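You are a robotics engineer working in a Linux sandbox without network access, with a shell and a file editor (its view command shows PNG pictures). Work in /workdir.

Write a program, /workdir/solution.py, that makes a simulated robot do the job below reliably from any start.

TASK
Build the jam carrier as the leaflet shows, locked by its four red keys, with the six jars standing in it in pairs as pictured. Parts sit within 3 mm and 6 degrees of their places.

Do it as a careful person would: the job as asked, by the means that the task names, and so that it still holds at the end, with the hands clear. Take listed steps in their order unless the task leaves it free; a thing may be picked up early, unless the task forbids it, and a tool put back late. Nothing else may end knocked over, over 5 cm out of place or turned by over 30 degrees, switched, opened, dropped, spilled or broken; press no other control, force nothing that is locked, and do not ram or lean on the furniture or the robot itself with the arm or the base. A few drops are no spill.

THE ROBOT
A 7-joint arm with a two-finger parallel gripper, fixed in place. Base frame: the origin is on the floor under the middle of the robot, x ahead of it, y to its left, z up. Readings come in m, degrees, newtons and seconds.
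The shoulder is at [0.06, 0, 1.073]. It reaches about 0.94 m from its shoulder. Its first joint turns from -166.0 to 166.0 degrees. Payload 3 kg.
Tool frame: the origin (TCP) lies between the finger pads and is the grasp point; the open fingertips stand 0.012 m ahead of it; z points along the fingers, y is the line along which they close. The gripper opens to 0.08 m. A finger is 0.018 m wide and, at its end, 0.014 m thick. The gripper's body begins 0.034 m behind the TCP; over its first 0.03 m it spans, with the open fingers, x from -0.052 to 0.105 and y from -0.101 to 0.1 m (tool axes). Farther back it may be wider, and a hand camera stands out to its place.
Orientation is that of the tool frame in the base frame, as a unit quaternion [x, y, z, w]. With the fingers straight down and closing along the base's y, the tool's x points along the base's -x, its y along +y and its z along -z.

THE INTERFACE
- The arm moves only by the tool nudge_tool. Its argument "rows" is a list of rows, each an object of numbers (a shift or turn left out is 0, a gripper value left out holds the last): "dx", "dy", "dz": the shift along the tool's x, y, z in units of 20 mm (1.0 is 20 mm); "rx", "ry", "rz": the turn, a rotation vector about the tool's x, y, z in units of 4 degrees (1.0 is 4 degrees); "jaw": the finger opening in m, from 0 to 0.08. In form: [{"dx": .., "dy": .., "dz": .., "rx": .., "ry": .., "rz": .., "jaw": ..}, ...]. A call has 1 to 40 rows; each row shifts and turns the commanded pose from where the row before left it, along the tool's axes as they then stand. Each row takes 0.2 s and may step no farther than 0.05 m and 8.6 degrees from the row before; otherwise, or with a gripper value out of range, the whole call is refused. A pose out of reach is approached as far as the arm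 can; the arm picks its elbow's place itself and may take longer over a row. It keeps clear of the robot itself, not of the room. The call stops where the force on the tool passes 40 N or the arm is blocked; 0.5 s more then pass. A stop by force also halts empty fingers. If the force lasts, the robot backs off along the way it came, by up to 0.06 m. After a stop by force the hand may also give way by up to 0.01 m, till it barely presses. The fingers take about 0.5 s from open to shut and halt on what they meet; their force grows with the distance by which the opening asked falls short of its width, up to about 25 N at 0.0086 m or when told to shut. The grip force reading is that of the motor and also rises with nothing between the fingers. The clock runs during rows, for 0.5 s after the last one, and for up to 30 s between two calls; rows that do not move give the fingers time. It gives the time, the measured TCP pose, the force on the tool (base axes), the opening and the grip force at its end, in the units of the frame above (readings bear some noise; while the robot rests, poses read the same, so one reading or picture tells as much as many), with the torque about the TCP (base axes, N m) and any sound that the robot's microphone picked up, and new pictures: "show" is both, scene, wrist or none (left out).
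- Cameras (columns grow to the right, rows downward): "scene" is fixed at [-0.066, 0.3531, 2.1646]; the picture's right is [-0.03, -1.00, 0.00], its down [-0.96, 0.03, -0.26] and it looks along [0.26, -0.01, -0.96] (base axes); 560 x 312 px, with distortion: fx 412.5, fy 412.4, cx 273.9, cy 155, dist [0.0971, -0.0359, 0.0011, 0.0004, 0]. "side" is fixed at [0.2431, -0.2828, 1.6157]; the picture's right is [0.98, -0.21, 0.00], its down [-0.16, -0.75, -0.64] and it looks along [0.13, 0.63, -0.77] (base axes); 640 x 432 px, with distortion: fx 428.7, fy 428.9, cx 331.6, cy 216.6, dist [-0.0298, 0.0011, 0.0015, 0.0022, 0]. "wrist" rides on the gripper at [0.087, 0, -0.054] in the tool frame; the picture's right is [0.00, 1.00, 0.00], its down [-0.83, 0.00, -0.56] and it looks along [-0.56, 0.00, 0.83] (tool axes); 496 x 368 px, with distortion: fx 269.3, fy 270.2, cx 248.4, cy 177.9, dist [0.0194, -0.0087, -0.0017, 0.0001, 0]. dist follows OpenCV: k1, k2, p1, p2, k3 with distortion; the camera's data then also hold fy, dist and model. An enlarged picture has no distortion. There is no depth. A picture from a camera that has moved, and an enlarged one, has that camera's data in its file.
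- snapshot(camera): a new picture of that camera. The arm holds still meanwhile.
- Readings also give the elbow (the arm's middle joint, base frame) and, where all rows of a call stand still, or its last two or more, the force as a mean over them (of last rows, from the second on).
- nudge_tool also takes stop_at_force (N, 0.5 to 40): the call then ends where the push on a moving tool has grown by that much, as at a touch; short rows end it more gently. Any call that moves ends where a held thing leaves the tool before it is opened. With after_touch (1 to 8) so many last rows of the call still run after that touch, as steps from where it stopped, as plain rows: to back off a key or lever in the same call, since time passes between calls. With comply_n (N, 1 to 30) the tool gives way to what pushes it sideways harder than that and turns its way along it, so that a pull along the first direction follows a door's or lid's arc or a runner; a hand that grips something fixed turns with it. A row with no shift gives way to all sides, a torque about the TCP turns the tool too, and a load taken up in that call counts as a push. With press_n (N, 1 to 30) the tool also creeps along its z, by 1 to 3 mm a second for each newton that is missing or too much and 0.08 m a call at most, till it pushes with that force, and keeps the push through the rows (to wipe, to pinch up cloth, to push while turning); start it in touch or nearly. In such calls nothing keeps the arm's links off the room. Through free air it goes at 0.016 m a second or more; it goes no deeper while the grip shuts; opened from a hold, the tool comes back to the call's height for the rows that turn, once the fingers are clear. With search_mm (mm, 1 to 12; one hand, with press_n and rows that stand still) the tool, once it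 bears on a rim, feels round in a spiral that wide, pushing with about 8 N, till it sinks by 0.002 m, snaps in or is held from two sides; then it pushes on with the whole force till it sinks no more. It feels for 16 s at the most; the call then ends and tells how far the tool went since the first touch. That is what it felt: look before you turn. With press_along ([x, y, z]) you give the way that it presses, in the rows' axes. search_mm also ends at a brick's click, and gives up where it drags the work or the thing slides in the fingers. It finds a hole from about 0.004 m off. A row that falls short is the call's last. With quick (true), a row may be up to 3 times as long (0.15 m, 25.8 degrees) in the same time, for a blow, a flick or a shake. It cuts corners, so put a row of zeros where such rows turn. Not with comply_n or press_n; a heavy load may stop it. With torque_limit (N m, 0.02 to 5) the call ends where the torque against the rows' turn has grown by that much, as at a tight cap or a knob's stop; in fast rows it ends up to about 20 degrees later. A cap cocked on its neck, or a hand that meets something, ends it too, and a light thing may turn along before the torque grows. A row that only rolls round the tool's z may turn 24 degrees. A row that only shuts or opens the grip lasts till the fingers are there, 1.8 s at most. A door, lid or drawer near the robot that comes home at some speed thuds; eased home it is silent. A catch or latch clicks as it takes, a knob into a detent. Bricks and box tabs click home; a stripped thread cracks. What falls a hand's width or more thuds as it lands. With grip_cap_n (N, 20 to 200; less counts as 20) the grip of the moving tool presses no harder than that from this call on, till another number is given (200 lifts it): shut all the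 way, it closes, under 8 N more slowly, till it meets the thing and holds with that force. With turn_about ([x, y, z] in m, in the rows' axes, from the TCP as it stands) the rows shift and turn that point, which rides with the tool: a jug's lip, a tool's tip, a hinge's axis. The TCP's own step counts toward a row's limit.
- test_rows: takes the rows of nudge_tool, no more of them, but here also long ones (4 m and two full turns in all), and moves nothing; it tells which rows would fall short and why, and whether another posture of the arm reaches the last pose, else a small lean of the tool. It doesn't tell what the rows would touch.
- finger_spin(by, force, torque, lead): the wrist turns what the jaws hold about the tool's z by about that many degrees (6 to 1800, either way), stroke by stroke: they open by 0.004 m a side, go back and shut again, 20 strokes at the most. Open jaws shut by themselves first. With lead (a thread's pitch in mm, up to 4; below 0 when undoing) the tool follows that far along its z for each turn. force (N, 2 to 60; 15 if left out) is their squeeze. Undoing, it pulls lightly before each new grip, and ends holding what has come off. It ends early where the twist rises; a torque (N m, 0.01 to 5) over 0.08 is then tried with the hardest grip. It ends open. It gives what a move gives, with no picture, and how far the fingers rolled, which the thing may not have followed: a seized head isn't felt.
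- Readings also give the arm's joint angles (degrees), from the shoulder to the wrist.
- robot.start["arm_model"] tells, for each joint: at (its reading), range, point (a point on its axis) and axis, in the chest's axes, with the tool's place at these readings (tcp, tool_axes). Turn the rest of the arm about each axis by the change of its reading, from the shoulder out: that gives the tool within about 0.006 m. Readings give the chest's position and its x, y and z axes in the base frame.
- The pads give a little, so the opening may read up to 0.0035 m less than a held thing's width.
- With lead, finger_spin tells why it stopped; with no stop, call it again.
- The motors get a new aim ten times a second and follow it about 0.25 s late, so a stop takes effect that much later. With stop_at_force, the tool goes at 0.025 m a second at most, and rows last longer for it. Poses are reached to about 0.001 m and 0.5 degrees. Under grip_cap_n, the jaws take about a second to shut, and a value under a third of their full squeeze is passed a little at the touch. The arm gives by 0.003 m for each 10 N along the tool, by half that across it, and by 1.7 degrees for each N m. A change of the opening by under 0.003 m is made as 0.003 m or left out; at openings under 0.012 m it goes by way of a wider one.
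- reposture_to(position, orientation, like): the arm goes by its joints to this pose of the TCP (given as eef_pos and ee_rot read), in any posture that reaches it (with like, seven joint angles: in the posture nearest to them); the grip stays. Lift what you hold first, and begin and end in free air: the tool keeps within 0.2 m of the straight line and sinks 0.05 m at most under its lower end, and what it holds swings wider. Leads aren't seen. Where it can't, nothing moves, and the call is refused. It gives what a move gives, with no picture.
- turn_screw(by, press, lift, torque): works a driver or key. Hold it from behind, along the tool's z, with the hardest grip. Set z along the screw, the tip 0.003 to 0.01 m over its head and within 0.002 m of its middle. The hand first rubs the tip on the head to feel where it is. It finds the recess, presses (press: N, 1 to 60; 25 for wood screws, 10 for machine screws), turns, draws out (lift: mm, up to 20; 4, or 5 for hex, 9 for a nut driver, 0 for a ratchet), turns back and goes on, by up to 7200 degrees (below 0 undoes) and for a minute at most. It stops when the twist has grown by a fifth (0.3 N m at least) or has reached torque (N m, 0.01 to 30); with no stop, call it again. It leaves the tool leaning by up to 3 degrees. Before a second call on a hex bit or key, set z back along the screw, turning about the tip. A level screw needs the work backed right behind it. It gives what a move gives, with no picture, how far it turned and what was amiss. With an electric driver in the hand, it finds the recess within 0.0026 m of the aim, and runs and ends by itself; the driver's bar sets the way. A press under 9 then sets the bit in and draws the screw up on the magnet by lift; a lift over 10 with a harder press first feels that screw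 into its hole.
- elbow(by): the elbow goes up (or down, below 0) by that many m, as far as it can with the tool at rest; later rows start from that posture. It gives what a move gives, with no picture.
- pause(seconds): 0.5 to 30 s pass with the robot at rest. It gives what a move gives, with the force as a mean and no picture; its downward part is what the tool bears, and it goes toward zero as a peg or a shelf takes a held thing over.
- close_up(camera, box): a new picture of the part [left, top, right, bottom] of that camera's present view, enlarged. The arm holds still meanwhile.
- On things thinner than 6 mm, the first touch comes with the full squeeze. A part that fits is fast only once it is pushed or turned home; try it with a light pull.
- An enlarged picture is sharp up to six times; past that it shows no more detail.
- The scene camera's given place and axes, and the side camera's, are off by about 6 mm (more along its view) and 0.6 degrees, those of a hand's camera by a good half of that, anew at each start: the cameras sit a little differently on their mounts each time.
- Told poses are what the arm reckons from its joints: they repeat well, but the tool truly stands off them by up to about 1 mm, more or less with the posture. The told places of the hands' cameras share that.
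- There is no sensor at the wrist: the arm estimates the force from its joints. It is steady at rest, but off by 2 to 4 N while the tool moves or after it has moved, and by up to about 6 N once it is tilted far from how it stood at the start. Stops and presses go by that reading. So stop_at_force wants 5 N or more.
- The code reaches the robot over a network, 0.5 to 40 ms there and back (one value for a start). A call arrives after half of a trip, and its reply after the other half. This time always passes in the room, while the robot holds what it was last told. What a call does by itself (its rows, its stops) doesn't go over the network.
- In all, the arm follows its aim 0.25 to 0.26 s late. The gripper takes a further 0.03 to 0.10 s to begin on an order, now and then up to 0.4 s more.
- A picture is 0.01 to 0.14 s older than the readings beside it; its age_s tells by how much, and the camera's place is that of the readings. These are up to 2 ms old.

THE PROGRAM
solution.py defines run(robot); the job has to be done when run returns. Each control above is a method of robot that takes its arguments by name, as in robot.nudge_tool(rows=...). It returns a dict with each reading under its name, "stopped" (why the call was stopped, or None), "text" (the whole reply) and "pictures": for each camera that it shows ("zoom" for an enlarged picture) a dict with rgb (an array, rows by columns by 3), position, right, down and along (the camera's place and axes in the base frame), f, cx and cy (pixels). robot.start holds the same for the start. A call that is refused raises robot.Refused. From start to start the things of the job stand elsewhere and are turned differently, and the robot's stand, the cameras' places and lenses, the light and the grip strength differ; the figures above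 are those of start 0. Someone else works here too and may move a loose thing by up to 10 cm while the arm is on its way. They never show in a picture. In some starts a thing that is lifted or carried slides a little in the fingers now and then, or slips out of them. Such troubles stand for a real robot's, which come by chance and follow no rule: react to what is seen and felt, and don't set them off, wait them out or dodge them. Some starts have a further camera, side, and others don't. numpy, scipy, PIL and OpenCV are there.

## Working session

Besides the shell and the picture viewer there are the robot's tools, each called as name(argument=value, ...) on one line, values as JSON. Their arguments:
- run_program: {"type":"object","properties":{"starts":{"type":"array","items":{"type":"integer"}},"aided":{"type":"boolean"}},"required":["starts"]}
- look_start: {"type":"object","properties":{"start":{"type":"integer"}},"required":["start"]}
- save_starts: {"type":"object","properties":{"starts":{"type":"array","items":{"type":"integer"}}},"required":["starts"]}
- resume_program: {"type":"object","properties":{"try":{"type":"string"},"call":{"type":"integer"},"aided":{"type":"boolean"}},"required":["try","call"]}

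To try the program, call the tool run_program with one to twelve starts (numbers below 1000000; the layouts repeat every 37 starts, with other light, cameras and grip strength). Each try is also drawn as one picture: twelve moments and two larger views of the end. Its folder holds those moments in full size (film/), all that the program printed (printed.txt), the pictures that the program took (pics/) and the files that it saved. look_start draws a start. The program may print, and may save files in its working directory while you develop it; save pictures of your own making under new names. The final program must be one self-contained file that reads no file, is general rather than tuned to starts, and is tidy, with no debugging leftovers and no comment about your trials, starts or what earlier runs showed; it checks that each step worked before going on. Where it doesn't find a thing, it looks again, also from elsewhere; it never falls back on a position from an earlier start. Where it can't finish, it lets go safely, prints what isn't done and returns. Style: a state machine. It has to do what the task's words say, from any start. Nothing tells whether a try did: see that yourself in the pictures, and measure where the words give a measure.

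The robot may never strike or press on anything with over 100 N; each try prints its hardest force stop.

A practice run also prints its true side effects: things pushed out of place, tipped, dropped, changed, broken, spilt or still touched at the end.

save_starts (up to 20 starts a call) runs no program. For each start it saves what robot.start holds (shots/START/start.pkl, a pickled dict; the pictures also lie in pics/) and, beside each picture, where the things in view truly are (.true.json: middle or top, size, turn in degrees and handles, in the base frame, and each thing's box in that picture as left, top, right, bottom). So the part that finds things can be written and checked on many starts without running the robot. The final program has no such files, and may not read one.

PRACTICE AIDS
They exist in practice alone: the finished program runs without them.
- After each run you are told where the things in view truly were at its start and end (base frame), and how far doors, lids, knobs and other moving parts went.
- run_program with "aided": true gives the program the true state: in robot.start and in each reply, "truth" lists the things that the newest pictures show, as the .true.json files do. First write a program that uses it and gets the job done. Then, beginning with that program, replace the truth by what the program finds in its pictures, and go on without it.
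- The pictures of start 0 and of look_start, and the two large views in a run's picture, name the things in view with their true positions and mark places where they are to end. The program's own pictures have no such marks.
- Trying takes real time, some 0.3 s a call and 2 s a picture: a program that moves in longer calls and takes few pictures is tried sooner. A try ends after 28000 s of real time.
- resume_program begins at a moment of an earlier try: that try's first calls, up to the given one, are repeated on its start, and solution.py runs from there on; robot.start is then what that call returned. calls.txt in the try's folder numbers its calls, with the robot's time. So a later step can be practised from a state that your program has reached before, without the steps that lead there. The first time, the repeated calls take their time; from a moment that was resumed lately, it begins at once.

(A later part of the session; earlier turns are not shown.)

```bash
cd /workdir; cat src/e_plan.py | sed -n 1,300p
```

```text
# ---------------------------------------------------------------- planning

HOVER = 100.0
TABLE_MARGIN = 90.0
MOVABLE = {RED_KEY: 2.0, HANDLE_BAR: 4.0, **{jar: 2.0 for jar in JARS}}
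# The room that building needs, in the carrier's frame: half length, half width and the height that may stand there.
ROOM = ((160, 90, 0), (255, 25, 0), (195, 115, 48), (130, 175, 85))
LATE_ROOM = ((140, 90, 0), (130, 175, 85))
FLOOR_ROOM = ((131, 28, 0), (94, 72, 0))
CARRIER_ROOM = ((125, 84, 0),)
BAR_SHOVES = dict(push_bar=Hold(0, grasp(71, 17), 20), centre_bar=Hold(0, grasp(0, 17), 20))
KEY_TOOL, DIVIDER_TOOL = grasp(-116.5, 46, -41), spin(Z, 90) @ grasp(35, 71, 48)


class Step:
    """A part to be built in. Each goal is a seat in the carrier and the pose at which the part is lowered.

    It is brought to `hover` above that pose, held off it in one of the ways `askew`; `within` is how near its seat it must be seen.
    """

    def __init__(self, kind, method, seats, away=0.0, proud=0.0, turns=None, room=LATE_ROOM, hover=HOVER, askew=(UPRIGHT,),
                 within=3.0):
        self.kind, self.method, self.room, self.within = kind, method, room, within
        self.hovers = [shift(0, 0, hover) @ T for T in askew]
        self.goals = [(end @ seat @ turn, end @ shift(-away, 0, proud) @ seat @ turn)
                      for end, seat in seats for turn in turns or kind.turns]


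THREAD_BAR, PUSH_BAR, CENTRE_BAR = [
    Step(HANDLE_BAR, method, [(end, shift(x, 0, 128)) for end in BOTH_WAYS], away, turns=[UPRIGHT], hover=30)
    for method, x, away in (('thread_bar', -95, 148), ('push_bar', 0, 0), ('centre_bar', 0, 0))]


def leaflet_steps():
    """The steps in the leaflet's order, but for those of the bar, which come before the last two keys."""
    def pair(kind, method, seat, **options):
        return [Step(kind, method, [(end, seat)], **options) for end in BOTH_WAYS]

    return (pair(CARRIER_END, 'slide_on', shift(-95) @ spin(Z, 90), away=47, room=ROOM, hover=45)
            + pair(RED_KEY, 'drop_key', shift(-108.5, 0, 4), proud=4, turns=[UPRIGHT], room=ROOM, hover=60,
                   askew=[shift(-8)], within=6)
            + pair(CARRIER_SIDE, 'hang_side', shift(0, 64, 24))
            + [Step(LONG_DIVIDER, 'set_divider', [(UPRIGHT, shift(0, 0, 18))], askew=[spin(Z, 24), spin(Z, -24)])]
            + pair(SHORT_DIVIDER, 'cross_divider', shift(30.4, 0, 24) @ spin(Z, 90), proud=8)
            + [Step(JARS[k], 'stand_jar', [(UPRIGHT, shift(61 * (k - 1), y, 24))], within=5) for k in (1, 0, 2) for y in (-32, 32)]
            + pair(RED_KEY, 'pin_bar', shift(-108.5, 0, 124), proud=3, turns=[UPRIGHT], hover=52, askew=[shift(-5)], within=6))


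class Move:
    """A thing, the hold on it and where it is lowered: in the carrier for a step, else on the table or into a slot."""

    def __init__(self, thing, hold, entry, method, step=None, seat=None, slot=None):
        self.thing, self.hold, self.width = thing, hold, hold.width
        self.entry, self.method, self.step, self.seat, self.slot = entry, method, step, seat, slot


def intrusion(points, T, room):
    """How deep each point reaches into the room of a carrier standing at T."""
    x, y, z = np.moveaxis(np.abs(apply(inv(T), points)), -1, 0)
    return np.max([np.where(z >= height, np.minimum(length - x, width - y), -99) for length, width, height in room], 0)


def leant(slot, share=1.0):
    """The turn that takes a plate from standing straight in a slot to leaning in it."""
    axis = slot.rack.pose @ shift(0, slot.y, (8 + slot.rack.shape.high[2]) / 2)
    return axis @ spin(X, share * slot.lean) @ inv(axis)


class Planner:
    def __init__(self, world, kinematics):
        self.world, self.kinematics = world, kinematics
        self.lean_strains = {}
        self.site = self.chosen = None
        self.room, self.lane, self.stuck, self.balked = ROOM, [], [], []

    def costs(self, tools, gaps, obstacles, rises=(0, 15, 40, 70, HOVER), least=0.8, back=0):
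        """For each pose of the tool, what it costs to come down to it, the last `back` along the fingers; infinite where it can't."""
        q, spare = self.kinematics.solve(tools)
        spare = np.minimum(spare, self.kinematics.leading_to([shifted(T @ shift(0, 0, -back), rises[-1] * Z) for T in tools], q)[1])
        forearms, gaps = self.kinematics.forearm(q), np.broadcast_to(gaps, len(tools))
        costs = np.full(len(tools), np.inf)
        for k in np.flatnonzero(spare > 2):
            room = obstacles.arm_clearance(forearms[k])
            for behind, rise in [(behind, 0) for behind in range(0, back, 15)] + [(back, rise) for rise in rises]:
                if room > least:
                    room = min(room, obstacles.clearance(shifted(tools[k] @ shift(0, 0, -behind), rise * Z), gaps[k]))
            if room > least:
                costs[k] = max(8 - room, 0) ** 2 / 8 + max(14 - spare[k], 0) ** 2 / 40 + max(abs(q[k, 4]) - 70, 0) / 40
        return costs

    def narrow(self, holds, poses, obstacles, choice, room=np.inf, backs=(0, 30)):
        """The holds that work on a part at one of the poses, the cheapest first, each with its access noted as `choice`."""
        found = []
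        for back in backs:
            if holds:
                gaps = [hold.width + min(room, hold.room) for hold in holds for _ in poses]
                costs = self.costs([T @ hold.pose for hold in holds for T in poses], gaps, obstacles, back=back).reshape(len(holds), -1)
                found += [hold._replace(cost=hold.cost + cost.min() + back / 15, **{choice: Access(cost.argmin(), back)})
                          for hold, cost in zip(holds, costs) if cost.min() < np.inf]
                holds = [hold for hold, cost in zip(holds, costs) if cost.min() == np.inf]
        return sorted(found, key=lambda hold: hold.cost)

    def picks(self, holds, kind, T, obstacles):
        """The holds that can take a part at a pose; those like one in which the fingers have just failed come last."""
        def failures(hold):
            tool = T @ kind.turns[hold.pick.number] @ hold.pose
            return sum(apart(tool, other)[0] < 15 and np.abs(np.diag(inv(tool) @ other)).min() > 0.95 for other in self.balked)

        found = self.narrow(holds, [T @ turn for turn in kind.turns], obstacles, 'pick')
        return sorted(found, key=lambda hold: failures(hold) // 2)

    def next_move(self, step, may_drag):
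        """What to do next toward a step: clear the site, drag the floor there, regrip the part or build it in."""
        world = self.world
        self.site, hold = self.best_site() if may_drag else (world.floor.pose, None)
        if may_drag:
            self.chosen = self.site
        elif step.method == 'drop_key':
            self.site, hold = self.shunt()
        path = [] if hold is None else self.drag_path(self.site)
        self.lane = [apply(T, FLOOR.cloud[::5]) for T in path]
        for thing in self.movable():
            points = apply(thing.pose, thing.shape.cloud)
            in_lane = any(intrusion(points, T, FLOOR_ROOM).max() > 0 for T in path[1:])
            hemmed = may_drag and intrusion(apply(thing.pose, thing.kind.reach), self.site, CARRIER_ROOM).max() > 0
            in_way = in_lane or intrusion(points, self.site, step.room[:1]).max() > 8
            if in_way or hemmed or intrusion(points, self.site, step.room).max() > (0 if may_drag else 8):
                for room in (step.room, step.room[:1]) if in_way else (step.room,):
                    self.room = room
                    move = self.aside(thing) or self.make_room(thing)
                    if move:
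                        return move
                if in_way and may_drag and thing not in self.stuck:
                    self.stuck.append(thing)
                    return self.next_move(step, may_drag)
                self.room = FLOOR_ROOM
                move = self.aside(thing) if in_lane else in_way and self.rake(thing)
                if move or in_lane:
                    return move
        self.room = step.room
        if hold is not None:
            return Move(world.floor, hold, self.site, 'drag')
        if step.method in BAR_SHOVES:
            return self.shove(step)
        loose = [t for t in world.of(step.kind) if t.seat is None]
        strays = [t for t in loose if t.stance or intrusion(t.middle, world.floor.pose, CARRIER_ROOM) > -10]
        return (self.build(step, strays) if 0 < len(strays) < len(loose) else None) or self.build(step, loose)

    def movable(self):
        return [t for t in self.world.things if t.kind in MOVABLE and t.seat is None]

    def shove(self, step):
        """A move that takes the bar as it hangs in the carrier, to slide it along."""
        bar, hold, options = self.world.bar, BAR_SHOVES[step.method], []
        for seat, entry in step.goals:
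            turn = np.argmin([apart(bar.seat @ turn, seat)[1] for turn in bar.kind.turns])
            if step is CENTRE_BAR or (inv(seat) @ bar.seat)[0, 3] < 0:
                cost = self.costs([bar.pose @ bar.kind.turns[turn] @ hold.pose], hold.width + hold.room, self.world.obstacles())
                options.append((cost[0], Move(bar, hold._replace(pick=Access(turn)), entry, step.method, step, seat)))
        return min(options, key=lambda option: option[0])[1]

    def build(self, step, loose):
        """A move that builds one of these things in, or else brings one nearer to that."""
        world, kind = self.world, step.kind
        entries = [world.floor.pose @ entry for _, entry in step.goals]
        arrivals = self.narrow(kind.grasps, entries, world.obstacles(*loose), 'drop', room=4, backs=(0,))
        options = [(hold.cost + np.linalg.norm(thing.middle - self.kinematics.shoulder) / 100, thing, hold)
                   for thing in loose for hold in self.picks(arrivals, kind, thing.pose, world.obstacles())[:1]]
        if options:
            _, thing, hold = min(options, key=lambda option: option[0])
            seat, entry = step.goals[hold.drop.number]
            return Move(thing, hold, entry, step.method, step, seat)
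        loose.sort(key=lambda t: t.stance)
        attempts = [functools.partial(self.aside, onward=arrivals), functools.partial(self.make_room, onward=arrivals)]
        attempts.insert(0 if len(self.balked) > 1 else 2, self.rake)
        for attempt, thing in itertools.product(attempts, loose if arrivals else ()):
            move = attempt(thing)
            if move:
                return move
        return None

    def grid(self, pitch):
        """Places on the table within easy reach."""
        span = np.arange(-760, 761, pitch)
        places = np.array([(x, y, 0) for x in span for y in span if 330 < np.hypot(x, y) < 750], float)
        places += np.r_[self.kinematics.shoulder[:2], self.world.table]
        return places[self.world.inside(places, TABLE_MARGIN) > 0]

    def spots(self, thing, rest, avoid):
        """Poses on free parts of the table, outside the room of the site, the roomiest first."""
        world = self.world
        others = np.vstack([apply(T, shape.cloud[::3]) for shape, T in world.bodies(thing)] + self.lane + list(avoid))
        tree = cKDTree(others[:, :2])
        places = self.grid(25)
        places = places[(tree.query(places[:, :2])[0] > 25) & (np.linalg.norm((places - thing.middle)[:, :2], axis=1) > 30)]
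        centred = shift(*-apply(rest, thing.shape.middle)[:2]) @ rest
        outline = apply(centred, thing.shape.cloud[::9])
        needed, ranked = self.room if thing.kind in MOVABLE else FLOOR_ROOM, []
        for yaw in range(0, 1 if thing.kind in JARS and rest is UPRIGHT else 360, 30):
            points = apply(spin(Z, yaw), outline) + places[:, None]
            room = tree.query(points[..., :2])[0].min(1)
            reach = apply(spin(Z, yaw) @ centred, thing.kind.reach) + places[:, None]
            depth = np.maximum(intrusion(points, self.site, needed).max(1), intrusion(reach, self.site, CARRIER_ROOM).max(1))
            free = (room > 14) & (depth < -8) & (world.inside(points, TABLE_MARGIN).min(1) > -10)
            cost = 0.05 * np.linalg.norm(places - thing.middle, axis=1) - np.minimum(room, 90)
            ranked += [(cost[k], shift(*places[k]) @ spin(Z, yaw) @ centred) for k in np.flatnonzero(free)]
        return [(T, None) for _, T in sorted(ranked, key=lambda spot: spot[0])][:300]

    def slots(self, thing, rest):
        """Free poses in the racks, each with its slot: a snug one for an upright plate, a wide one for a plate leaning on end."""
        world, thickness = self.world, 2 * thing.shape.high[1]
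        centred = shift(*-apply(rest, thing.shape.middle)[:2]) @ rest
        length = apply(centred, thing.shape.corners)[:, 0].max()
        tree = cKDTree(world.obstacles(thing, *world.of(RACK_OF_SIDES), *world.of(RACK_OF_ENDS)).points)
        options = []
        for slot in SLOTS:
            (half, _, top), play = slot.rack.shape.high, slot.width - thickness
            for sense in ([0] * int(play == 1)) if rest is UPRIGHT else [1, -1] * int(slot.width > 8):
                leaning = slot._replace(rack=world.of(slot.rack)[0], lean=sense * np.degrees(np.arctan(play / (top - 8))))
                for share, turn in itertools.product((0, 0.5, -0.5, 0.9, -0.9), BOTH_WAYS):
                    T = leant(leaning) @ leaning.rack.pose @ shift(share * (half - length), slot.y, 8) @ turn @ centred
                    far = np.linalg.norm((T[:3, 3] - self.kinematics.shoulder)[:2])
                    if tree.query(apply(T, thing.shape.cloud[::3]))[0].min() > 10:
                        options.append((abs(share) - min(play, 3) + max(far - 700, 0) / 60, T, leaning))
        return [(T, slot) for _, T, slot in sorted(options, key=lambda option: option[0])]

    def aside(self, thing, onward=None, avoid=(), ignoring=()):
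        """A move that takes a thing from where it is and parks it."""
        picks = self.picks(thing.kind.grasps + thing.kind.regrips, thing.kind, thing.pose, self.world.obstacles(*ignoring))
        return self.park(thing, picks, onward, avoid, ignoring)

    def park(self, thing, holds, onward=None, avoid=(), ignoring=()):
        """A move that puts a thing down in the handiest rest that one of the holds allows.

        With `onward`, it goes where one of those holds can take it or, if it is not yet upright, where it can be turned further.
        """
        def suiting(rests, choice):
            return [hold for hold in choice if any(bare.clearance(rest @ turn @ hold.pose, hold.width + 10) > 0.9
                                                   for rest in rests for turn in BOTH_WAYS)]

        def leeway(hold):
            return slotted or beside.clearance(spot @ kind.turns[hold.pick.number] @ hold.pose, hold.width + hold.room) > 4

        kind, others = thing.kind, self.world.bodies(thing, *ignoring)
        bare, beside = Obstacles([], -8 * (kind in PLATES)), Obstacles(others, self.world.table - 4)
        for number, rest in enumerate(kind.rests[:thing.stance + 1]):
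            slotted, fitting = kind in PLATES and number < 2, suiting([rest], holds)
            following = suiting(kind.rests[:number], suiting([rest], kind.regrips))[:12] if number else (onward or [])[:8]
            if onward and number == thing.stance and self.picks(following, kind, thing.pose, self.world.obstacles(*ignoring)):
                break
            for spot, slot in (self.slots(thing, rest) if slotted else self.spots(thing, rest, avoid)) if fitting else ():
                obstacles = Obstacles(others + [(thing.shape, spot)], self.world.table)
                for hold in self.narrow(fitting[:12], [spot @ T for T in kind.turns], obstacles, 'drop', room=10)[:1]:
                    entry = spot @ kind.turns[hold.drop.number]
                    if slot and self.costs([leant(slot, -1) @ entry @ hold.pose], hold.width, beside) == np.inf:
                        continue
                    if not (onward and following) or any(map(leeway, self.picks(following, kind, spot, obstacles))):
                        return Move(thing, hold, entry, 'slot_in' if slot else 'set_down', slot=slot)
        return None

    def make_room(self, thing, onward=None):
        """A move that takes away something that keeps the hand from this thing."""
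        near = sorted((t for t in self.movable() if t is not thing),
                      key=lambda t: np.linalg.norm(apply(t.pose, t.shape.cloud) - thing.middle, axis=1).min())[:4]
        ring = np.array([thing.middle + r * level(a) for r in (50, 100) for a in range(0, 360, 20)])
        for group in [g for size in (1, 2, 3) for g in itertools.combinations(near, size)]:
            for blocker in group if self.aside(thing, onward, ignoring=group) else ():
                move = self.aside(blocker, avoid=[ring])
                if move:
                    return move
        return None

    def rake(self, thing):
        """A move that draws a thing into the open, with the shut fingers pressed on it; it must be low or lie flat."""
        world, kind, shape = self.world, thing.kind, thing.shape
        upward = shape.normals @ thing.pose[2, :3] > 0.85
        normal = shape.normals[upward.argmax()]
        if kind in JARS or not upward.any() or np.ptp(shape.corners @ normal) > (40 if kind is RED_KEY and thing.stance else 21):
            return None
        inward = cKDTree(shape.rim[:, :3]).query(shape.skin)[0] * upward
        face = shape.skin[inward > min(inward.max() - 1, 5)]
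        touches = [face[np.linalg.norm(face - shape.middle - share * size, axis=1).argmin()]
                   for size in np.diag(shape.high - shape.low) for share in (0, 0.2, -0.2, 0.4, -0.4)]
        holds = [Hold(np.linalg.norm(touch - thing.middle) / 15 + (touch - thing.middle)[2] / 3 + abs(lean) / 30,
                      inv(thing.pose) @ shift(*touch) @ spin(Z, yaw) @ grasp(0, tip_depth(lean) + 6, lean), 0, 0)
                 for touch in apply(thing.pose, np.unique(touches, axis=0))
                 for yaw in range(0, 360, 30) for lean in (0, 25, -25, 45, -45)]
        holds = self.narrow(holds, [thing.pose], world.obstacles(), 'pick')[:40]
        flat = resting(shape, pose(Rotation.align_vectors([Z], [thing.pose[:3, :3] @ normal])[0].as_matrix() @ thing.pose[:3, :3]))
        flat = shifted(flat, (thing.middle - apply(flat, shape.middle)) * (1, 1, 0) + world.table * Z)
        others, fallback = world.obstacles(thing), None

        def passes(hold, way):
            tools = [shifted(thing.pose @ hold.pose, share * way - 4 * Z) for share in np.linspace(0, 1, 8)]
            low = shifted(tools[-1], (world.table + 19 - tools[-1][2, 3]) * Z)
            return min(others.clearance(T, 0) for T in tools) > 1 and self.costs([low], 0, others) < np.inf

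        for gain, way in self.outlets(thing, others) if holds else ():
```

```bash
cd /workdir; cat src/e_plan.py | sed -n 300,540p
```

```text
        for gain, way in self.outlets(thing, others) if holds else ():
            for hold in itertools.islice((hold for hold in holds if passes(hold, way)), 1):
                move = Move(thing, hold, shifted(flat, way), 'rake')
                obstacles = Obstacles(world.bodies(thing) + [(shape, move.entry)], world.table)
                if self.picks(kind.grasps + kind.regrips, kind, move.entry, obstacles):
                    return move
                if fallback is None and gain > 5:
                    fallback = move
        return fallback

    def outlets(self, thing, others):
        """Straight ways along which a thing can slide, each with its gain in room within easy reach, the best first."""
        def room(way):
            beyond = max(np.linalg.norm((thing.middle + way - self.kinematics.shoulder)[:2]) + thing.shape.radius - 760, 0)
            return min(tall.query((thing.middle + way)[:2])[0], 140) + min(every.query(points + way)[0].min(), 25) - beyond

        def rubbing(way):
            return (every.query(points + way, distance_upper_bound=2.5)[0] < np.inf).sum()

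        points, every = apply(thing.pose, thing.shape.cloud[::2]) + 3.5 * Z, cKDTree(others.points)
        tall = cKDTree(others.points[others.points[:, 2] > self.world.table + 35, :2])
        most, ways = 1.3 * rubbing(0 * Z) + 2, []
        for direction in map(level, range(0, 360, 20)):
            for far in range(5, 200, 5):
                if rubbing(far * direction) > most or self.world.inside(points + far * direction, TABLE_MARGIN).min() < -20:
                    break
                if far % 25 == 0:
                    ways.append((room(far * direction) - room(0 * Z) - 0.15 * far, far * direction))
        return sorted(ways, key=lambda option: -option[0])[:50]

    def best_site(self):
        """Where to build: the floor's pose there, and the grasp that drags it there if it has to move."""
        world, floor = self.world, self.world.floor
        things = [t for t in world.things if t is not floor and t.kind is not CARRIER_END]
        clouds = [np.vstack([apply(t.pose, t.shape.rim[::14, :3]), t.corners]) for t in things]
        points, first = np.vstack(clouds), np.cumsum([0] + [len(c) for c in clouds[:-1]])
        reaches = np.vstack([apply(t.pose, t.kind.reach) for t in things])
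        prices = np.array([MOVABLE.get(t.kind, 1000.0) + 100 * (t in self.stuck) for t in things])
        feet = np.array([(x, y, 0) for x in (-150, 150) for y in (-80, 80)])

        def price(depths):
            return np.where(depths > 0, prices, 0.3 * np.clip(1 + depths / 15, 0, 1)).sum()

        def depths_in(T):
            return np.maximum(np.maximum.reduceat(intrusion(points, T, ROOM), first),
                              intrusion(reaches, T, CARRIER_ROOM).reshape(len(things), -1).max(1))

        sites = [floor.pose] + [shift(*place) @ spin(Z, heading(floor.pose[:3, 0]) + turn)
                                for place in self.grid(20) if np.linalg.norm(place - floor.pose[:3, 3]) < 280
                                for turn in range(-130, 131, 10)]
        sites = [T for T in sites if T is floor.pose or world.inside(apply(T, feet)).min() > -15]
        costs = np.array([price(depths_in(T)) + (0 if T is floor.pose else 1.5 + np.dot(apart(T, floor.pose), (0.005, 0.012)))
                          for T in sites])
        fixed = world.obstacles(floor, *[t for t in world.things if t.kind in MOVABLE or t.kind is CARRIER_END])
        best = (np.inf, floor.pose, None)
        for k in np.argsort(costs):
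            T = sites[k]
            if costs[k] >= min(best[0], 500):
                break
            cost = costs[k] + self.lean_strain(T)
            cost += self.strain(T, fixed) if cost < best[0] else 0
            if cost >= best[0]:
                continue
            if T is floor.pose:
                best = (cost, T, None)
                continue
            path = self.drag_path(T)
            swept = np.max([intrusion(points, step, FLOOR_ROOM) for step in path[1:]], 0)
            depths = np.maximum(depths_in(T), np.maximum.reduceat(swept, first))
            cost += price(depths) - price(depths_in(T))
            obstacles = world.obstacles(floor, *[t for t, depth in zip(things, depths) if depth > 0])
            for hold in CARRIER_FLOOR.grasps if cost < best[0] else ():
                tools = [step @ hold.pose for step in path]
                if np.ptp(self.kinematics.solve(tools)[0][:, 6]) < 180:
                    strain = self.costs(tools, hold.width + hold.room, obstacles, rises=(0, 40, HOVER), least=4).max()
                    best = min(best, (cost + strain / 4, T, hold), key=lambda site: site[0])
        return best[1:]

    def shunt(self):
        """Like best_site, for a carrier with its ends on: if it is far off its site, it is pushed back along its length by an end."""
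        world, floor = self.world, self.world.floor.pose
        way = (inv(floor) @ self.chosen)[0, 3]
        site, end = floor @ shift(way), shift(np.copysign(95, -way)) @ spin(Z, 90)
        if abs(way) > 15 and intrusion(world.obstacles(*world.built(), *self.movable()).points, site, CARRIER_ROOM).max() < 0:
            holds = [hold._replace(pose=end @ turn @ hold.pose) for hold in END_GRASPS for turn in BOTH_WAYS]
            for hold in self.narrow(holds, [floor], world.obstacles(), 'pick', backs=(0,)):
                if self.kinematics.solve([site @ hold.pose])[1] > 2:
                    return site, hold
        return floor, None

    def drag_path(self, site):
        """The floor's poses from where it lies to a site."""
        start = self.world.floor.pose
        way, turn = site[:3, 3] - start[:3, 3], wrap(heading(site[:3, 0]) - heading(start[:3, 0]))
        return [shifted(start, share * way) @ spin(Z, share * turn) for share in np.linspace(0, 1, 9)]

    def lean_strain(self, site):
        """What it costs the arm to lean in to the keys and dividers, also if the carrier shifts; it goes by reach and turn."""
        outward = (site[:3, 3] - self.kinematics.shoulder) * (1, 1, 0)
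        reach, turn = 15 * round(np.linalg.norm(outward) / 15), 5 * round(wrap(heading(site[:3, 0]) - heading(outward), 180) / 5)
        if (reach, turn) not in self.lean_strains:
            T = shift(self.kinematics.shoulder[0] + reach, self.kinematics.shoulder[1], self.world.table) @ spin(Z, turn)
            tools = [T @ end @ tool for tool in (KEY_TOOL, DIVIDER_TOOL) for end in BOTH_WAYS]
            costs = self.costs(tools, 20, Obstacles([], self.world.table - 10), (0, HOVER))
            flips = 0.02 * np.abs(self.kinematics.solve(tools)[0][:, 2])
            shifts = [shifted(T, far * X) @ spin(Z, a) @ end @ KEY_TOOL for far in (12, -12) for a in (6, -6) for end in BOTH_WAYS]
            brittle = (self.kinematics.solve(shifts)[1] < 3).sum()
            self.lean_strains[reach, turn] = (costs + flips)[:2].sum() + (costs + flips)[2:].min() + 1.5 * brittle
        return self.lean_strains[reach, turn]

    def strain(self, site, obstacles):
        """What the poses cost that leave the arm the least choice."""
        keys = [site @ end @ KEY_TOOL for end in BOTH_WAYS]
        sides = [site @ end @ shift(0, 64, 24) @ turn @ grasp(-33, 38) for end in BOTH_WAYS for turn in BOTH_WAYS]
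        ends = [site @ end @ shift(-142, 0, 0) @ spin(Z, a) @ grasp(0, 152) for end in BOTH_WAYS for a in (90, -90)]
        bars = [site @ end @ shift(x, 0, 128) @ grasp(-20, 15) for end in BOTH_WAYS for x in (-245, 90)]
        costs = self.costs(keys + sides + ends + bars, 20, obstacles)
        for k in (10, 12):
            if obstacles.clearance(bars[k - 10], 20, (BAR, inv(grasp(-20, 15)))) < 15:
                costs[k] = np.inf
        return 0.2 * costs[:2].sum() + costs[2:10].reshape(4, 2).min(1).sum() + costs[10:].reshape(2, 2).max(1).min()

    def view(self, target, distance, azimuths, elevations, thing=None):
        """The first of these views on a place that the arm can take, unless a later one shows much more of the thing."""
        tools = [shift(*target) @ spin(Z, azimuth) @ DOWN @ spin(Y, elevation - 55.8) @ shift(*-apply(CAMERA, distance * Z))
                 for azimuth in azimuths for elevation in elevations]
        costs = self.costs(tools, 80, self.world.obstacles(), rises=(0,), least=15)
        tools = [tool for tool, cost in zip(tools, costs) if cost < 1 and self.near_enough(apply(tool, (0, 0, -120)))]
        if thing is None or not tools:
            return tools[0] if tools else None
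        points = apply(thing.pose, thing.shape.skin[::3])
        hidden = np.array([hidden_by(self.world.bodies(thing), points, (tool @ CAMERA)[:3, 3]).mean() for tool in tools])
        return tools[np.argmax(hidden < hidden.min() + 0.15)]

    def near_enough(self, point):
        """Whether a point is near enough to the robot or to the things for no wall to be feared there."""
        return self.world.outline is None or np.linalg.norm((point - self.kinematics.shoulder)[:2]) < 520 \
            or self.world.inside(point, 170) > 0

    def route(self, start, joints, goal, onward, gap, obstacles, load=None):
        """Joint angles that lead from straight above or beside the start to straight above or beside the goal, or None.

        The way is clear of everything and as low as may be, and ends in a posture that suits the pose `onward`.
        """
        def room(T):
            return obstacles.clearance(T, gap, load)

        def leads(end, gate):
            sideways = np.linalg.norm((gate - end)[:2, 3]) > 10
            least = np.clip(room(end) - 1, 3.5 if sideways else None, 15)
            shares = np.linspace(1, 0, int(apart(end, gate)[0] / 10) + 1, endpoint=False)
            return all(room(between(end, gate, share)) > least for share in shares)

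        def options():
            if load:
                relief = Relief(obstacles, gap, load)
                gates = [next((gate for gate in self.gates(end, other, q, relief) if leads(end, gate[0])), None)
                         for end, other, q in zip(ends, ends[::-1], postures)]
                for swerve in (200, 0) if all(gates) else ():
                    yield self.bent(gates[0][1], gates[1][1], relief, load, swerve)
            for rise in (None, 0, 40, 80, 120, 170, 230, 300):
                gates = [self.lifted(end, q, end[2, 3] if rise is None else max(start[2, 3], goal[2, 3]) + rise)
                         for end, q in zip(ends, postures)]
                if leads(start, gates[0][0]) and leads(goal, gates[1][0]):
                    yield self.sweep([q for _, q in gates])

        ends, postures = (start, goal), (joints, self.kinematics.leading_to([goal], self.kinematics.solve([onward])[0])[0][0])
        for sweep in options() if obstacles.clearance(goal, gap) > 0 else ():
            across, arms = self.kinematics.forward(sweep)[0], self.kinematics.forearm(sweep)
            if all(room(T) > 18 and obstacles.arm_clearance(arm) > 5 for T, arm in zip(across[1:], arms[1:])):
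                return sweep
        return None

    def gates(self, end, other, joints, relief):
        """Poses in free air near one end of a way, each with its joint angles, the lowest and nearest first."""
        offsets = np.array([0 * Z] + [far * level(a) for far in (25, 50, 90, 140) for a in range(0, 360, 30)])
        offsets[:, 2] = (relief.lowest(end, offsets) - end[2, 3]).clip(0)
        costs = offsets[:, 2] + 0.3 * np.linalg.norm(offsets, axis=1) + 0.2 * np.linalg.norm(offsets + (end - other)[:3, 3], axis=1)
        tools = [shifted(end, offset) for offset in offsets[costs.argsort()]
                 if not offset[:2].any() or self.world.inside(end[:3, 3] + offset) > 0]
        q, spare = self.kinematics.settle([end] + tools, [joints] * (len(tools) + 1))
        return [(T, posture) for T, posture, left in zip(tools, q[1:], spare[1:])
                if left > min(spare[0], 6) - 2 and abs(posture[4] - joints[4]) < 40]

    def bent(self, first, last, relief, load, swerve):
        """A sweep bent so that the load goes low and round what is tall, for it to come to no harm if it slips."""
        kinematics, (shape, within) = self.kinematics, load
        sweep = np.linspace(first, last, max(len(self.sweep([first, last])), 12))
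        tools = kinematics.forward(sweep)[0]
        offsets = np.array(list(itertools.product(*[range(-swerve, swerve + 1, 25)] * 2, [0])), float)
        home, moves = len(offsets) // 2, offsets - offsets[:, None]
        allowed = np.abs(moves).max(2) < 51
        costs, choices = np.where(np.arange(len(offsets)) == home, 0, np.inf), []
        for before, T in zip(tools, tools[1:]):
            corners, places = apply(T @ within, shape.corners), T[:3, 3] + offsets
            fall = relief.lowest(T, offsets) - T[2, 3] + corners[:, 2].min() - self.world.table
            risk = 1 + fall / 25 + np.clip(60 - self.world.inside(corners.mean(0) + offsets), 0, None) / 40
            reach = np.linalg.norm((places - 200 * T[:3, 2] - kinematics.shoulder)[:, :2], axis=1)
            safe = (self.world.inside(places) > 0) & (reach > 350) & (reach < 740)
            risk[~safe & offsets.any(1)] = np.inf
            length = np.linalg.norm(moves + (T - before)[:3, 3], axis=2) + np.linalg.norm(moves, axis=2) / 4 + 3
            totals = np.where(allowed, costs[:, None] + length * risk, np.inf)
            costs = totals.min(0)
            choices.append(totals.argmin(0))
        path = [home]
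        for choice in choices[::-1]:
            path.append(choice[path[-1]])
        bends = gaussian_filter1d(offsets[path[::-1]], 0.8, axis=0)
        bends[[0, -1]] = 0
        tools[:, :3, 3] += bends
        least = np.array([tools[0, 2, 3], *map(relief.lowest, tools[1:-1]), tools[-1, 2, 3]])
        way = np.cumsum([0] + [np.hypot(*(b - a)[:2, 3]) + 2 * apart(a, b)[1] for a, b in zip(tools, tools[1:])])
        tools[1:-1, 2, 3] = (least - 1.2 * np.abs(way - way[:, None])).max(1)[1:-1]
        q, spare = kinematics.settle(tools, sweep)
        smooth = spare.min() > min(spare[0], spare[-1], 4) - 2 and np.abs(np.diff(q, axis=0)).max() < 25
        return self.sweep(q) if smooth else sweep

    def lifted(self, T, joints, height):
        """The pose raised to a height and drawn in as far as the arm's reach asks, with its joint angles."""
        inward = unit((self.kinematics.shoulder - T[:3, 3]) * (1, 1, 0))
        tools = [shifted(T, (height - T[2, 3]) * Z + drawn * inward) for drawn in range(0, 300, 20)]
        q, spare = self.kinematics.settle(tools, [joints] * len(tools))
        best = np.argmax(spare > min(spare.max(), 0) - 4)
        return tools[best], q[best]

    def sweep(self, postures):
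        """Even steps of the joints through some postures, each step a small one for the tool."""
        def at(shares):
            return np.stack([np.interp(shares, np.linspace(0, 1, len(postures)), angles) for angles in np.transpose(postures)], 1)

        shares = np.linspace(0, 1, 120)
        dense = self.kinematics.forward(at(shares))[0]
        way = np.cumsum([0] + [np.max(np.divide(apart(a, b), (19, 3.7))) + 1e-6 for a, b in zip(dense, dense[1:])])
        return at(np.interp(np.linspace(0, way[-1], int(way[-1]) + 2), way, shares))
```

```bash
cd /workdir; cat src/d_world.py
```

```text
# ---------------------------------------------------------------- the things

UPRIGHT = np.eye(4)
BOTH_WAYS = (UPRIGHT, spin(Z, 180))


def grasp(x, z, lean=0.0, back=0.0):
    """The tool's pose on a part, closing along the part's y. A positive lean lifts the camera."""
    return shift(x, 0, z) @ DOWN @ spin(Y, lean) @ shift(0, 0, -back)


def tip_depth(lean):
    """How far the fingertips reach below the TCP."""
    return 9 * np.sin(np.radians(abs(lean))) + 12 * np.cos(np.radians(lean))


def resting(shape, turn):
    """The pose of a shape that lies on the table, turned so."""
    return shifted(turn, -apply(turn, shape.corners)[:, 2].min() * Z)


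# A way for the hand to a part: the number of the part's pose, and how much of the way runs along the fingers, not upright.
Access = collections.namedtuple('Access', 'number back', defaults=(0, 0))
# A grasp with its cost, the width of what it grips and how much wider the fingers open. The planner adds `pick` and `drop`.
Hold = collections.namedtuple('Hold', 'cost pose width room pick drop', defaults=(14, Access(), Access()))
Slot = collections.namedtuple('Slot', 'rack y width lean', defaults=[0])


class Kind:
    """A sort of thing: how it looks, the grasps that build it in and the hand's span round it.

    `rests` are the ways it can be put down, the handiest first; `regrips` are further grasps to turn it from one to another.
    `double` is a turn after which it looks nearly the same.
    """

    def __init__(self, name, shape, colour, count=1, grasps=(), regrips=(), rests=(), period=180, sight=None, span=(0, 0),
                 double=None):
        self.name, self.shape, self.colour, self.count, self.sight = name, shape, colour, count, sight or shape
        self.grasps, self.regrips, self.period, self.double = list(grasps), list(regrips), period, double
        self.rests = [UPRIGHT] + [resting(shape, turn) for turn in rests]
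        self.reach = np.array([(x, y, 0) for x in (-1, 0, 1) for y in (-1, 0, 1)]) * np.r_[span, 0]
        self.turns = [spin(Z, a) for a in range(0, 360, max(period, 10))]


ON_EDGE, ON_FACE, ON_HEAD = spin(Y, 90), spin(X, 90), spin(X, 180)
KEY_GRASPS = [Hold(cost, grasp(x, z, lean), 16) for cost, x, z, lean in (
    (0, -5, 35, 0), (0.3, -6, 35, -20), (0.5, -8, 38, -41), (0.5, -10, 38, -38), (1, -10.5, 38, -42), (1, 0, 41, 0),
    (1, 3, 35, 25), (1.5, 8, 37, 45), (1, -10, 33, -60), (1, -8, 30, -75), (1.5, -7, 30, -90), (2, 10, 33, 60), (2, 7, 30, 90))]
KEY_REGRIPS = [Hold(hold.cost + 1, spin(Z, 90) @ hold.pose, 16) for hold in KEY_GRASPS + [
    Hold(cost, grasp(x, z, lean), 16) for cost, x, z, lean in ((2, -9.5, 8, -118), (3, 9.5, 7, 143), (2, 0, 8, 180))]] + [
    Hold(4 + back / 4, spin(Z, turn) @ grasp(0, 29, lean, back), 16, 10)
    for turn in (0, 90) for lean in range(-160, 181, 20) for back in (5.5, 9, 12)] + [
    Hold(6 + abs(lean) / 30, shift(0, 0, 19) @ spin(Z, turn) @ inv(ON_FACE) @ way @ grasp(0, tip_depth(lean) - 6, lean), 38)
    for turn in (0, 90) for way in BOTH_WAYS for lean in (0, 25, -25, 45, -45)]
JAR_GRASPS = [Hold(abs(lean) / 15, grasp(0, 72, lean, abs(lean) / 20), 45) for lean in (0, 8, 15, -15, 22, 30, -30, 45, -45)]
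JAR_REGRIPS = [Hold(2 + abs(abs(lean) - 50) / 20, grasp(0, z, lean, 5), 52)
               for z, lean in ((47, 45), (47, -45), (45, 60), (45, -60), (45, 75), (25, 135), (25, -135))] + [
    Hold(7, grasp(0, z, lean, 7), 52, 10) for z in (22, 42) for lean in (70, 90, 110, -70, -90, -110)] + [
    Hold(10, shift(0, 0, 37) @ inv(ON_EDGE) @ spin(Z, turn) @ grasp(0, 4), 74, 6) for turn in (90, -90)]
END_GRASPS = [Hold(abs(lean) / 8, grasp(0, 152, lean), 10) for lean in (0, 10, -10, 20, -20, 30, -30, 45, -45, 60, -60)]
END_REGRIPS = [Hold(x / 15 + lean / 30, grasp(sense * x, z, sense * lean), 10) for sense in (1, -1)
               for x, z in ((19, 136), (28, 115), (39, 88)) for lean in (45, 60, 75)] + [
    Hold(y + 6, shift(0, y, 151.75) @ inv(ON_FACE) @ turn @ DOWN, 14.5, 3.2) for y in (8.5, 11) for turn in BOTH_WAYS]
BAR_GRASPS = [Hold(abs(lean + 18) / 10, grasp(-20, 15, lean, abs(lean) / 10), 20) for lean in (-18, -10, 0, 15, 30)]
ROLLED = shift(0, 0, 8) @ inv(ON_FACE) @ shift(0, 0, -8)
BAR_REGRIPS = [Hold(3 + abs(lean) / 10, ROLLED @ grasp(x, 16, lean, abs(lean) / 10), 16) for x in (0, 30) for lean in (0, 20, -20, 40)]


def plate(name, shape, colour, count, grasps):
    """A kind of thin plate. One that lies flat is taken by its edges, stood on end in the rack and then taken by its faces."""
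    length, half, height = shape.high
    flip = shift(0, 0, height) @ ON_HEAD
    faces = [Hold(3 + 2 * abs(share) + abs(lean - 45) / 30, grasp(share * length, height - 5, lean), 2 * half)
             for share in (0, 0.3, -0.3, 0.7, -0.7) for lean in (60, 45, 30, 0, -20)]
    edges = [Hold(4 + abs(share - 0.15) + abs(lean) / 30 + up / 5, side @ shift(0, 0, height / 2) @ inv(ON_FACE)
                  @ grasp(share * length, up - half + tip_depth(lean), lean), height, 10)
             for side in (UPRIGHT, flip @ spin(Z, 180)) for share in (0.15, -0.15, 0.6, -0.6)
             for lean in (0, 20, -20, 40, -40) for up in (-3, 1, 2)]
    return Kind(name, shape, colour, count, [Hold(cost, hold, 2 * half) for cost, hold in grasps],
                faces + [hold._replace(pose=flip @ hold.pose) for hold in faces] + edges, [ON_EDGE, ON_FACE], double=flip)


CARRIER_FLOOR = Kind('floor', FLOOR, 'wood', 1, [Hold(0, grasp(x, 20) @ turn, 48) for x in (-111, 111) for turn in BOTH_WAYS])
CARRIER_END = Kind('end', END, 'wood', 2, END_GRASPS, END_REGRIPS, [ON_FACE])
CARRIER_SIDE = plate('side', SIDE, 'green', 2, [(abs(x + 33) / 20 + abs(lean) / 8, grasp(x, 38, lean))
                                                for x in (-33, -10, 15) for lean in (0, 15, -15)])
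LONG_DIVIDER = plate('long divider', LONG, 'wood', 1, [(abs(x - 22) / 4, grasp(x, 35)) for x in (20, 22, 24)])
SHORT_DIVIDER = plate('short divider', SHORT, 'wood', 2, [(0, grasp(x, 39, lean)) for x in (35, 38, 41) for lean in (38, 42, 46, 50)])
HANDLE_BAR = Kind('bar', BAR, 'wood', 1, BAR_GRASPS, BAR_REGRIPS, [ON_FACE], span=(55, 105), double=ROLLED)
HANDLE_BAR.turns += [turn @ resting(BAR, ON_HEAD) for turn in BOTH_WAYS]
RED_KEY = Kind('key', KEY, 'red', 4, KEY_GRASPS, KEY_REGRIPS, [ON_EDGE, ON_FACE, ON_HEAD], span=(50, 50), double=spin(Z, 90))
JARS = [Kind(name + ' jar', JAR, colour, 2, JAR_GRASPS, JAR_REGRIPS, [ON_EDGE, ON_HEAD], period=1, sight=LID,
             double=shift(*2 * LID.middle) @ ON_HEAD) for name, colour in (('damson', 'purple'), ('quince', 'yellow'), ('tomato', 'red'))]
RACK_OF_ENDS = Kind('rack of the ends', END_RACK, 'brown')
RACK_OF_SIDES = Kind('rack of the sides', SIDE_RACK, 'brown')
KEY_BLOCK = Kind('key block', BLOCK, 'wood')
STANDING_LEAFLET = Kind('leaflet', LEAFLET, 'paper', period=360)
KINDS = [CARRIER_FLOOR, RACK_OF_SIDES, RACK_OF_ENDS, *JARS, KEY_BLOCK, HANDLE_BAR, STANDING_LEAFLET, RED_KEY]
RACKED = {RACK_OF_ENDS: [(CARRIER_END, 0, -25), (CARRIER_END, 0, 25)],
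          RACK_OF_SIDES: [(CARRIER_SIDE, 0, 20), (CARRIER_SIDE, 0, 60), (LONG_DIVIDER, 0, -20),
                          (SHORT_DIVIDER, -71, -60), (SHORT_DIVIDER, 71, -60)]}
PLATES = (CARRIER_SIDE, LONG_DIVIDER, SHORT_DIVIDER)
SLOTS = [Slot(RACK_OF_ENDS, -25, 11), Slot(RACK_OF_ENDS, 25, 11), Slot(RACK_OF_SIDES, 60, 9), Slot(RACK_OF_SIDES, 20, 9),
         Slot(RACK_OF_SIDES, -20, 5), Slot(RACK_OF_SIDES, -60, 5)]


class Thing:
    """`seat` is the pose in the carrier, once the thing is built in; `stood` is the pose from which it was last taken."""

    def __init__(self, kind, T):
        self.kind, self.shape, self.pose, self.stood, self.seat = kind, kind.shape, T, T, None

    @property
    def middle(self):
        return apply(self.pose, self.shape.middle)

    @property
    def corners(self):
        return apply(self.pose, self.shape.corners)

    @property
    def stance(self):
        """The number of the rest that the thing is in; one more than there are if it is tilted."""
        likeness = [max(self.pose[2, :3] @ (rest @ turn)[2, :3] for turn in self.kind.turns) for rest in self.kind.rests]
        return int(np.argmax(likeness + [0.98]))

    @property
    def sight(self):
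        """The part of the shape by which the thing is best seen."""
        return self.kind.sight if self.pose[2, 2] > 0.9 else self.shape

    @property
    def level_frame(self):
        """A frame at the thing's middle with z up and x along the thing."""
        along = self.pose[:3, 0] if abs(self.pose[2, 0]) < 0.7 else self.pose[:3, 2]
        return shift(*self.middle) @ spin(Z, heading(along))


class World:
    """What is known of the things on the table."""

    def __init__(self, table):
        self.table, self.things = table, []
        self.floor = self.outline = None

    def of(self, kind):
        return [t for t in self.things if t.kind is kind]

    def built(self):
        return [t for t in self.things if t.seat is not None]

    def bodies(self, *but):
        return [(t.shape, t.pose) for t in self.things if t not in but]

    def known(self, *but):
        return [(t.shape, t.pose, t.kind.colour) for t in self.things if t not in but]

    def obstacles(self, *but):
        return Obstacles(self.bodies(*but), self.table)

    def add(self, kind, T):
        thing = Thing(kind, T)
        self.things.append(thing)
        self.things += [Thing(part, T @ shift(x, y, 8)) for part, x, y in RACKED.get(kind, ())]
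        if kind is CARRIER_FLOOR:
            self.floor, thing.seat = thing, UPRIGHT
        return thing

    @property
    def bar(self):
        return self.of(HANDLE_BAR)[0]

    def note(self, thing, T):
        """Takes note of a thing's pose. The bar counts as built in wherever it hangs in an end."""
        if thing is self.floor:
            self.place_carrier(T)
        thing.pose = T
        if thing.kind is HANDLE_BAR:
            thing.seat = inv(self.floor.pose) @ T if self.ends_passed() else None

    def ends_passed(self):
        """The number of ends that the bar passes through."""
        holes = apply(inv(self.bar.pose) @ self.floor.pose, [(-95, 0, 136), (95, 0, 136)])
        return (np.abs(holes - BAR.middle) < (121, 7, 7)).all(1).sum()

    def place_carrier(self, T):
        for thing in self.built():
            thing.pose = T @ thing.seat

    def inside(self, points, beyond=0.0):
        """How far each point is within the outline of the things as first found, widened on the sides away from the robot."""
        normals, offsets = self.outline[:, :2], self.outline[:, 2]
        return -(points[..., :2] @ normals.T + offsets - beyond * (offsets < 0)).max(-1)


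def calibrate(pictures, floor):
    """The hand camera's true mount and the floor's pose: roughly from the floor's edges, then with the finger pads' too."""
    still = copy.copy(pictures[0])
    still.rgb, still.maps, still.tool, still.in_front = np.median([p.rgb for p in pictures], 0), {}, UPRIGHT, []
    slack, best = np.array([4, 4, 7, 0.4, 0.4, 0.4, 20, 20, 20, 0.01, 0.01, 10]), np.zeros(12)

    def placed(picture, x):
        picture.camera = picture.tool @ CAMERA @ motion(x[:6])
        return UPRIGHT if picture is still else floor @ motion(x[6:])

    def misses(x):
        return np.concatenate([x / slack] + [weight * (edges.predicted(placed(edges.picture, x)) - found)
                                             for edges, found, weight in sightings])

    for used, loose in ((pictures, 5), (pictures + [still], 2)):
        sightings = []
        for picture in used:
            shape, spacing, weight = (PADS, 2.0, 3) if picture is still else (FLOOR, 4.0, 1)
            fit = Fit(shape, placed(picture, best), [picture], (loose, loose, 5, 0.3, 0.3, loose / 5))
            if fit.support > 0.4 and fit.seen > 20:
                edges = Edges(picture, shape, fit.pose, spacing=spacing).read()
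                found, merit = edges.match(np.zeros(edges.count), 0.5)
                sightings.append((edges, found, np.sqrt(merit * weight)))
        for _ in range(4):
            miss, J = slopes(lambda d: misses(best + d), 12)
            best = best - np.linalg.lstsq(J, miss, rcond=None)[0]
    if len(sightings) < 5 or sightings[-1][0].picture is not still or misses(best).std() > 0.7:
        raise Trouble('the pictures of the floor do not agree')
    return CAMERA @ motion(best[:6]), floor @ motion(best[6:])


def table_grey(pictures):
    """The colour cast of the camera, from the grey table that fills most of its view."""
    chroma = np.vstack([p.chroma()[::4, ::4].reshape(-1, 2) + p.grey for p in pictures])
    grey = np.zeros(2)
    for reach in (0.2, 0.1, 0.06):
        grey = np.median(chroma[np.linalg.norm(chroma - grey, axis=1) < reach], 0)
    return tuple(grey)


def recognise(kind, pictures, known, middle, radius, fallen=False, hints=()):
    """The likeliest pose of a thing of that kind on a patch of the table, or None; `hints` are poses worth a try."""
    def search(shape, colour, where=middle, reach=radius, least=0.45):
        rests = kind.rests if fallen or kind is RED_KEY else kind.rests[:1]
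        patch, fits = Search(pictures, colour, known, where, reach), []
        for most, tumbled in [(2, False), (4, False), (8, False)] + [(4, True)] * fallen:
            if not any(fit.merit > 0.77 for fit in fits):
                guesses = [T for rest in rests for T in patch.guesses(shape, rest, 360 if rests[1:] else kind.period, most, tumbled)]
                guesses += [T @ kind.double for T in guesses if fallen and kind in JARS]
                fits += [fit for fit in (patch.fit(shape, T, tumbled) for T in guesses) if fit.support > least / 2]
        fits += [patch.fit(shape, T, True) for T in hints]
        best = max(fits, key=lambda fit: fit.merit, default=None)
        return best.pose if best and best.merit > least else None

    if kind is RACK_OF_ENDS:
        return search(RACKED_ENDS, 'wood')
    if kind is RACK_OF_SIDES:
        plate = search(RACK_PLATE, 'brown', least=0.1)
        sides = None if plate is None else search(RACKED_SIDES, 'green', plate[:3, 3], 120, 0.3)
        return None if sides is None else min(sides, sides @ shift(0, 80) @ spin(Z, 180), key=lambda T: apart(T, plate)[0])
    return search(kind.shape, kind.colour, least=0.3 if kind in JARS else 0.45)
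```

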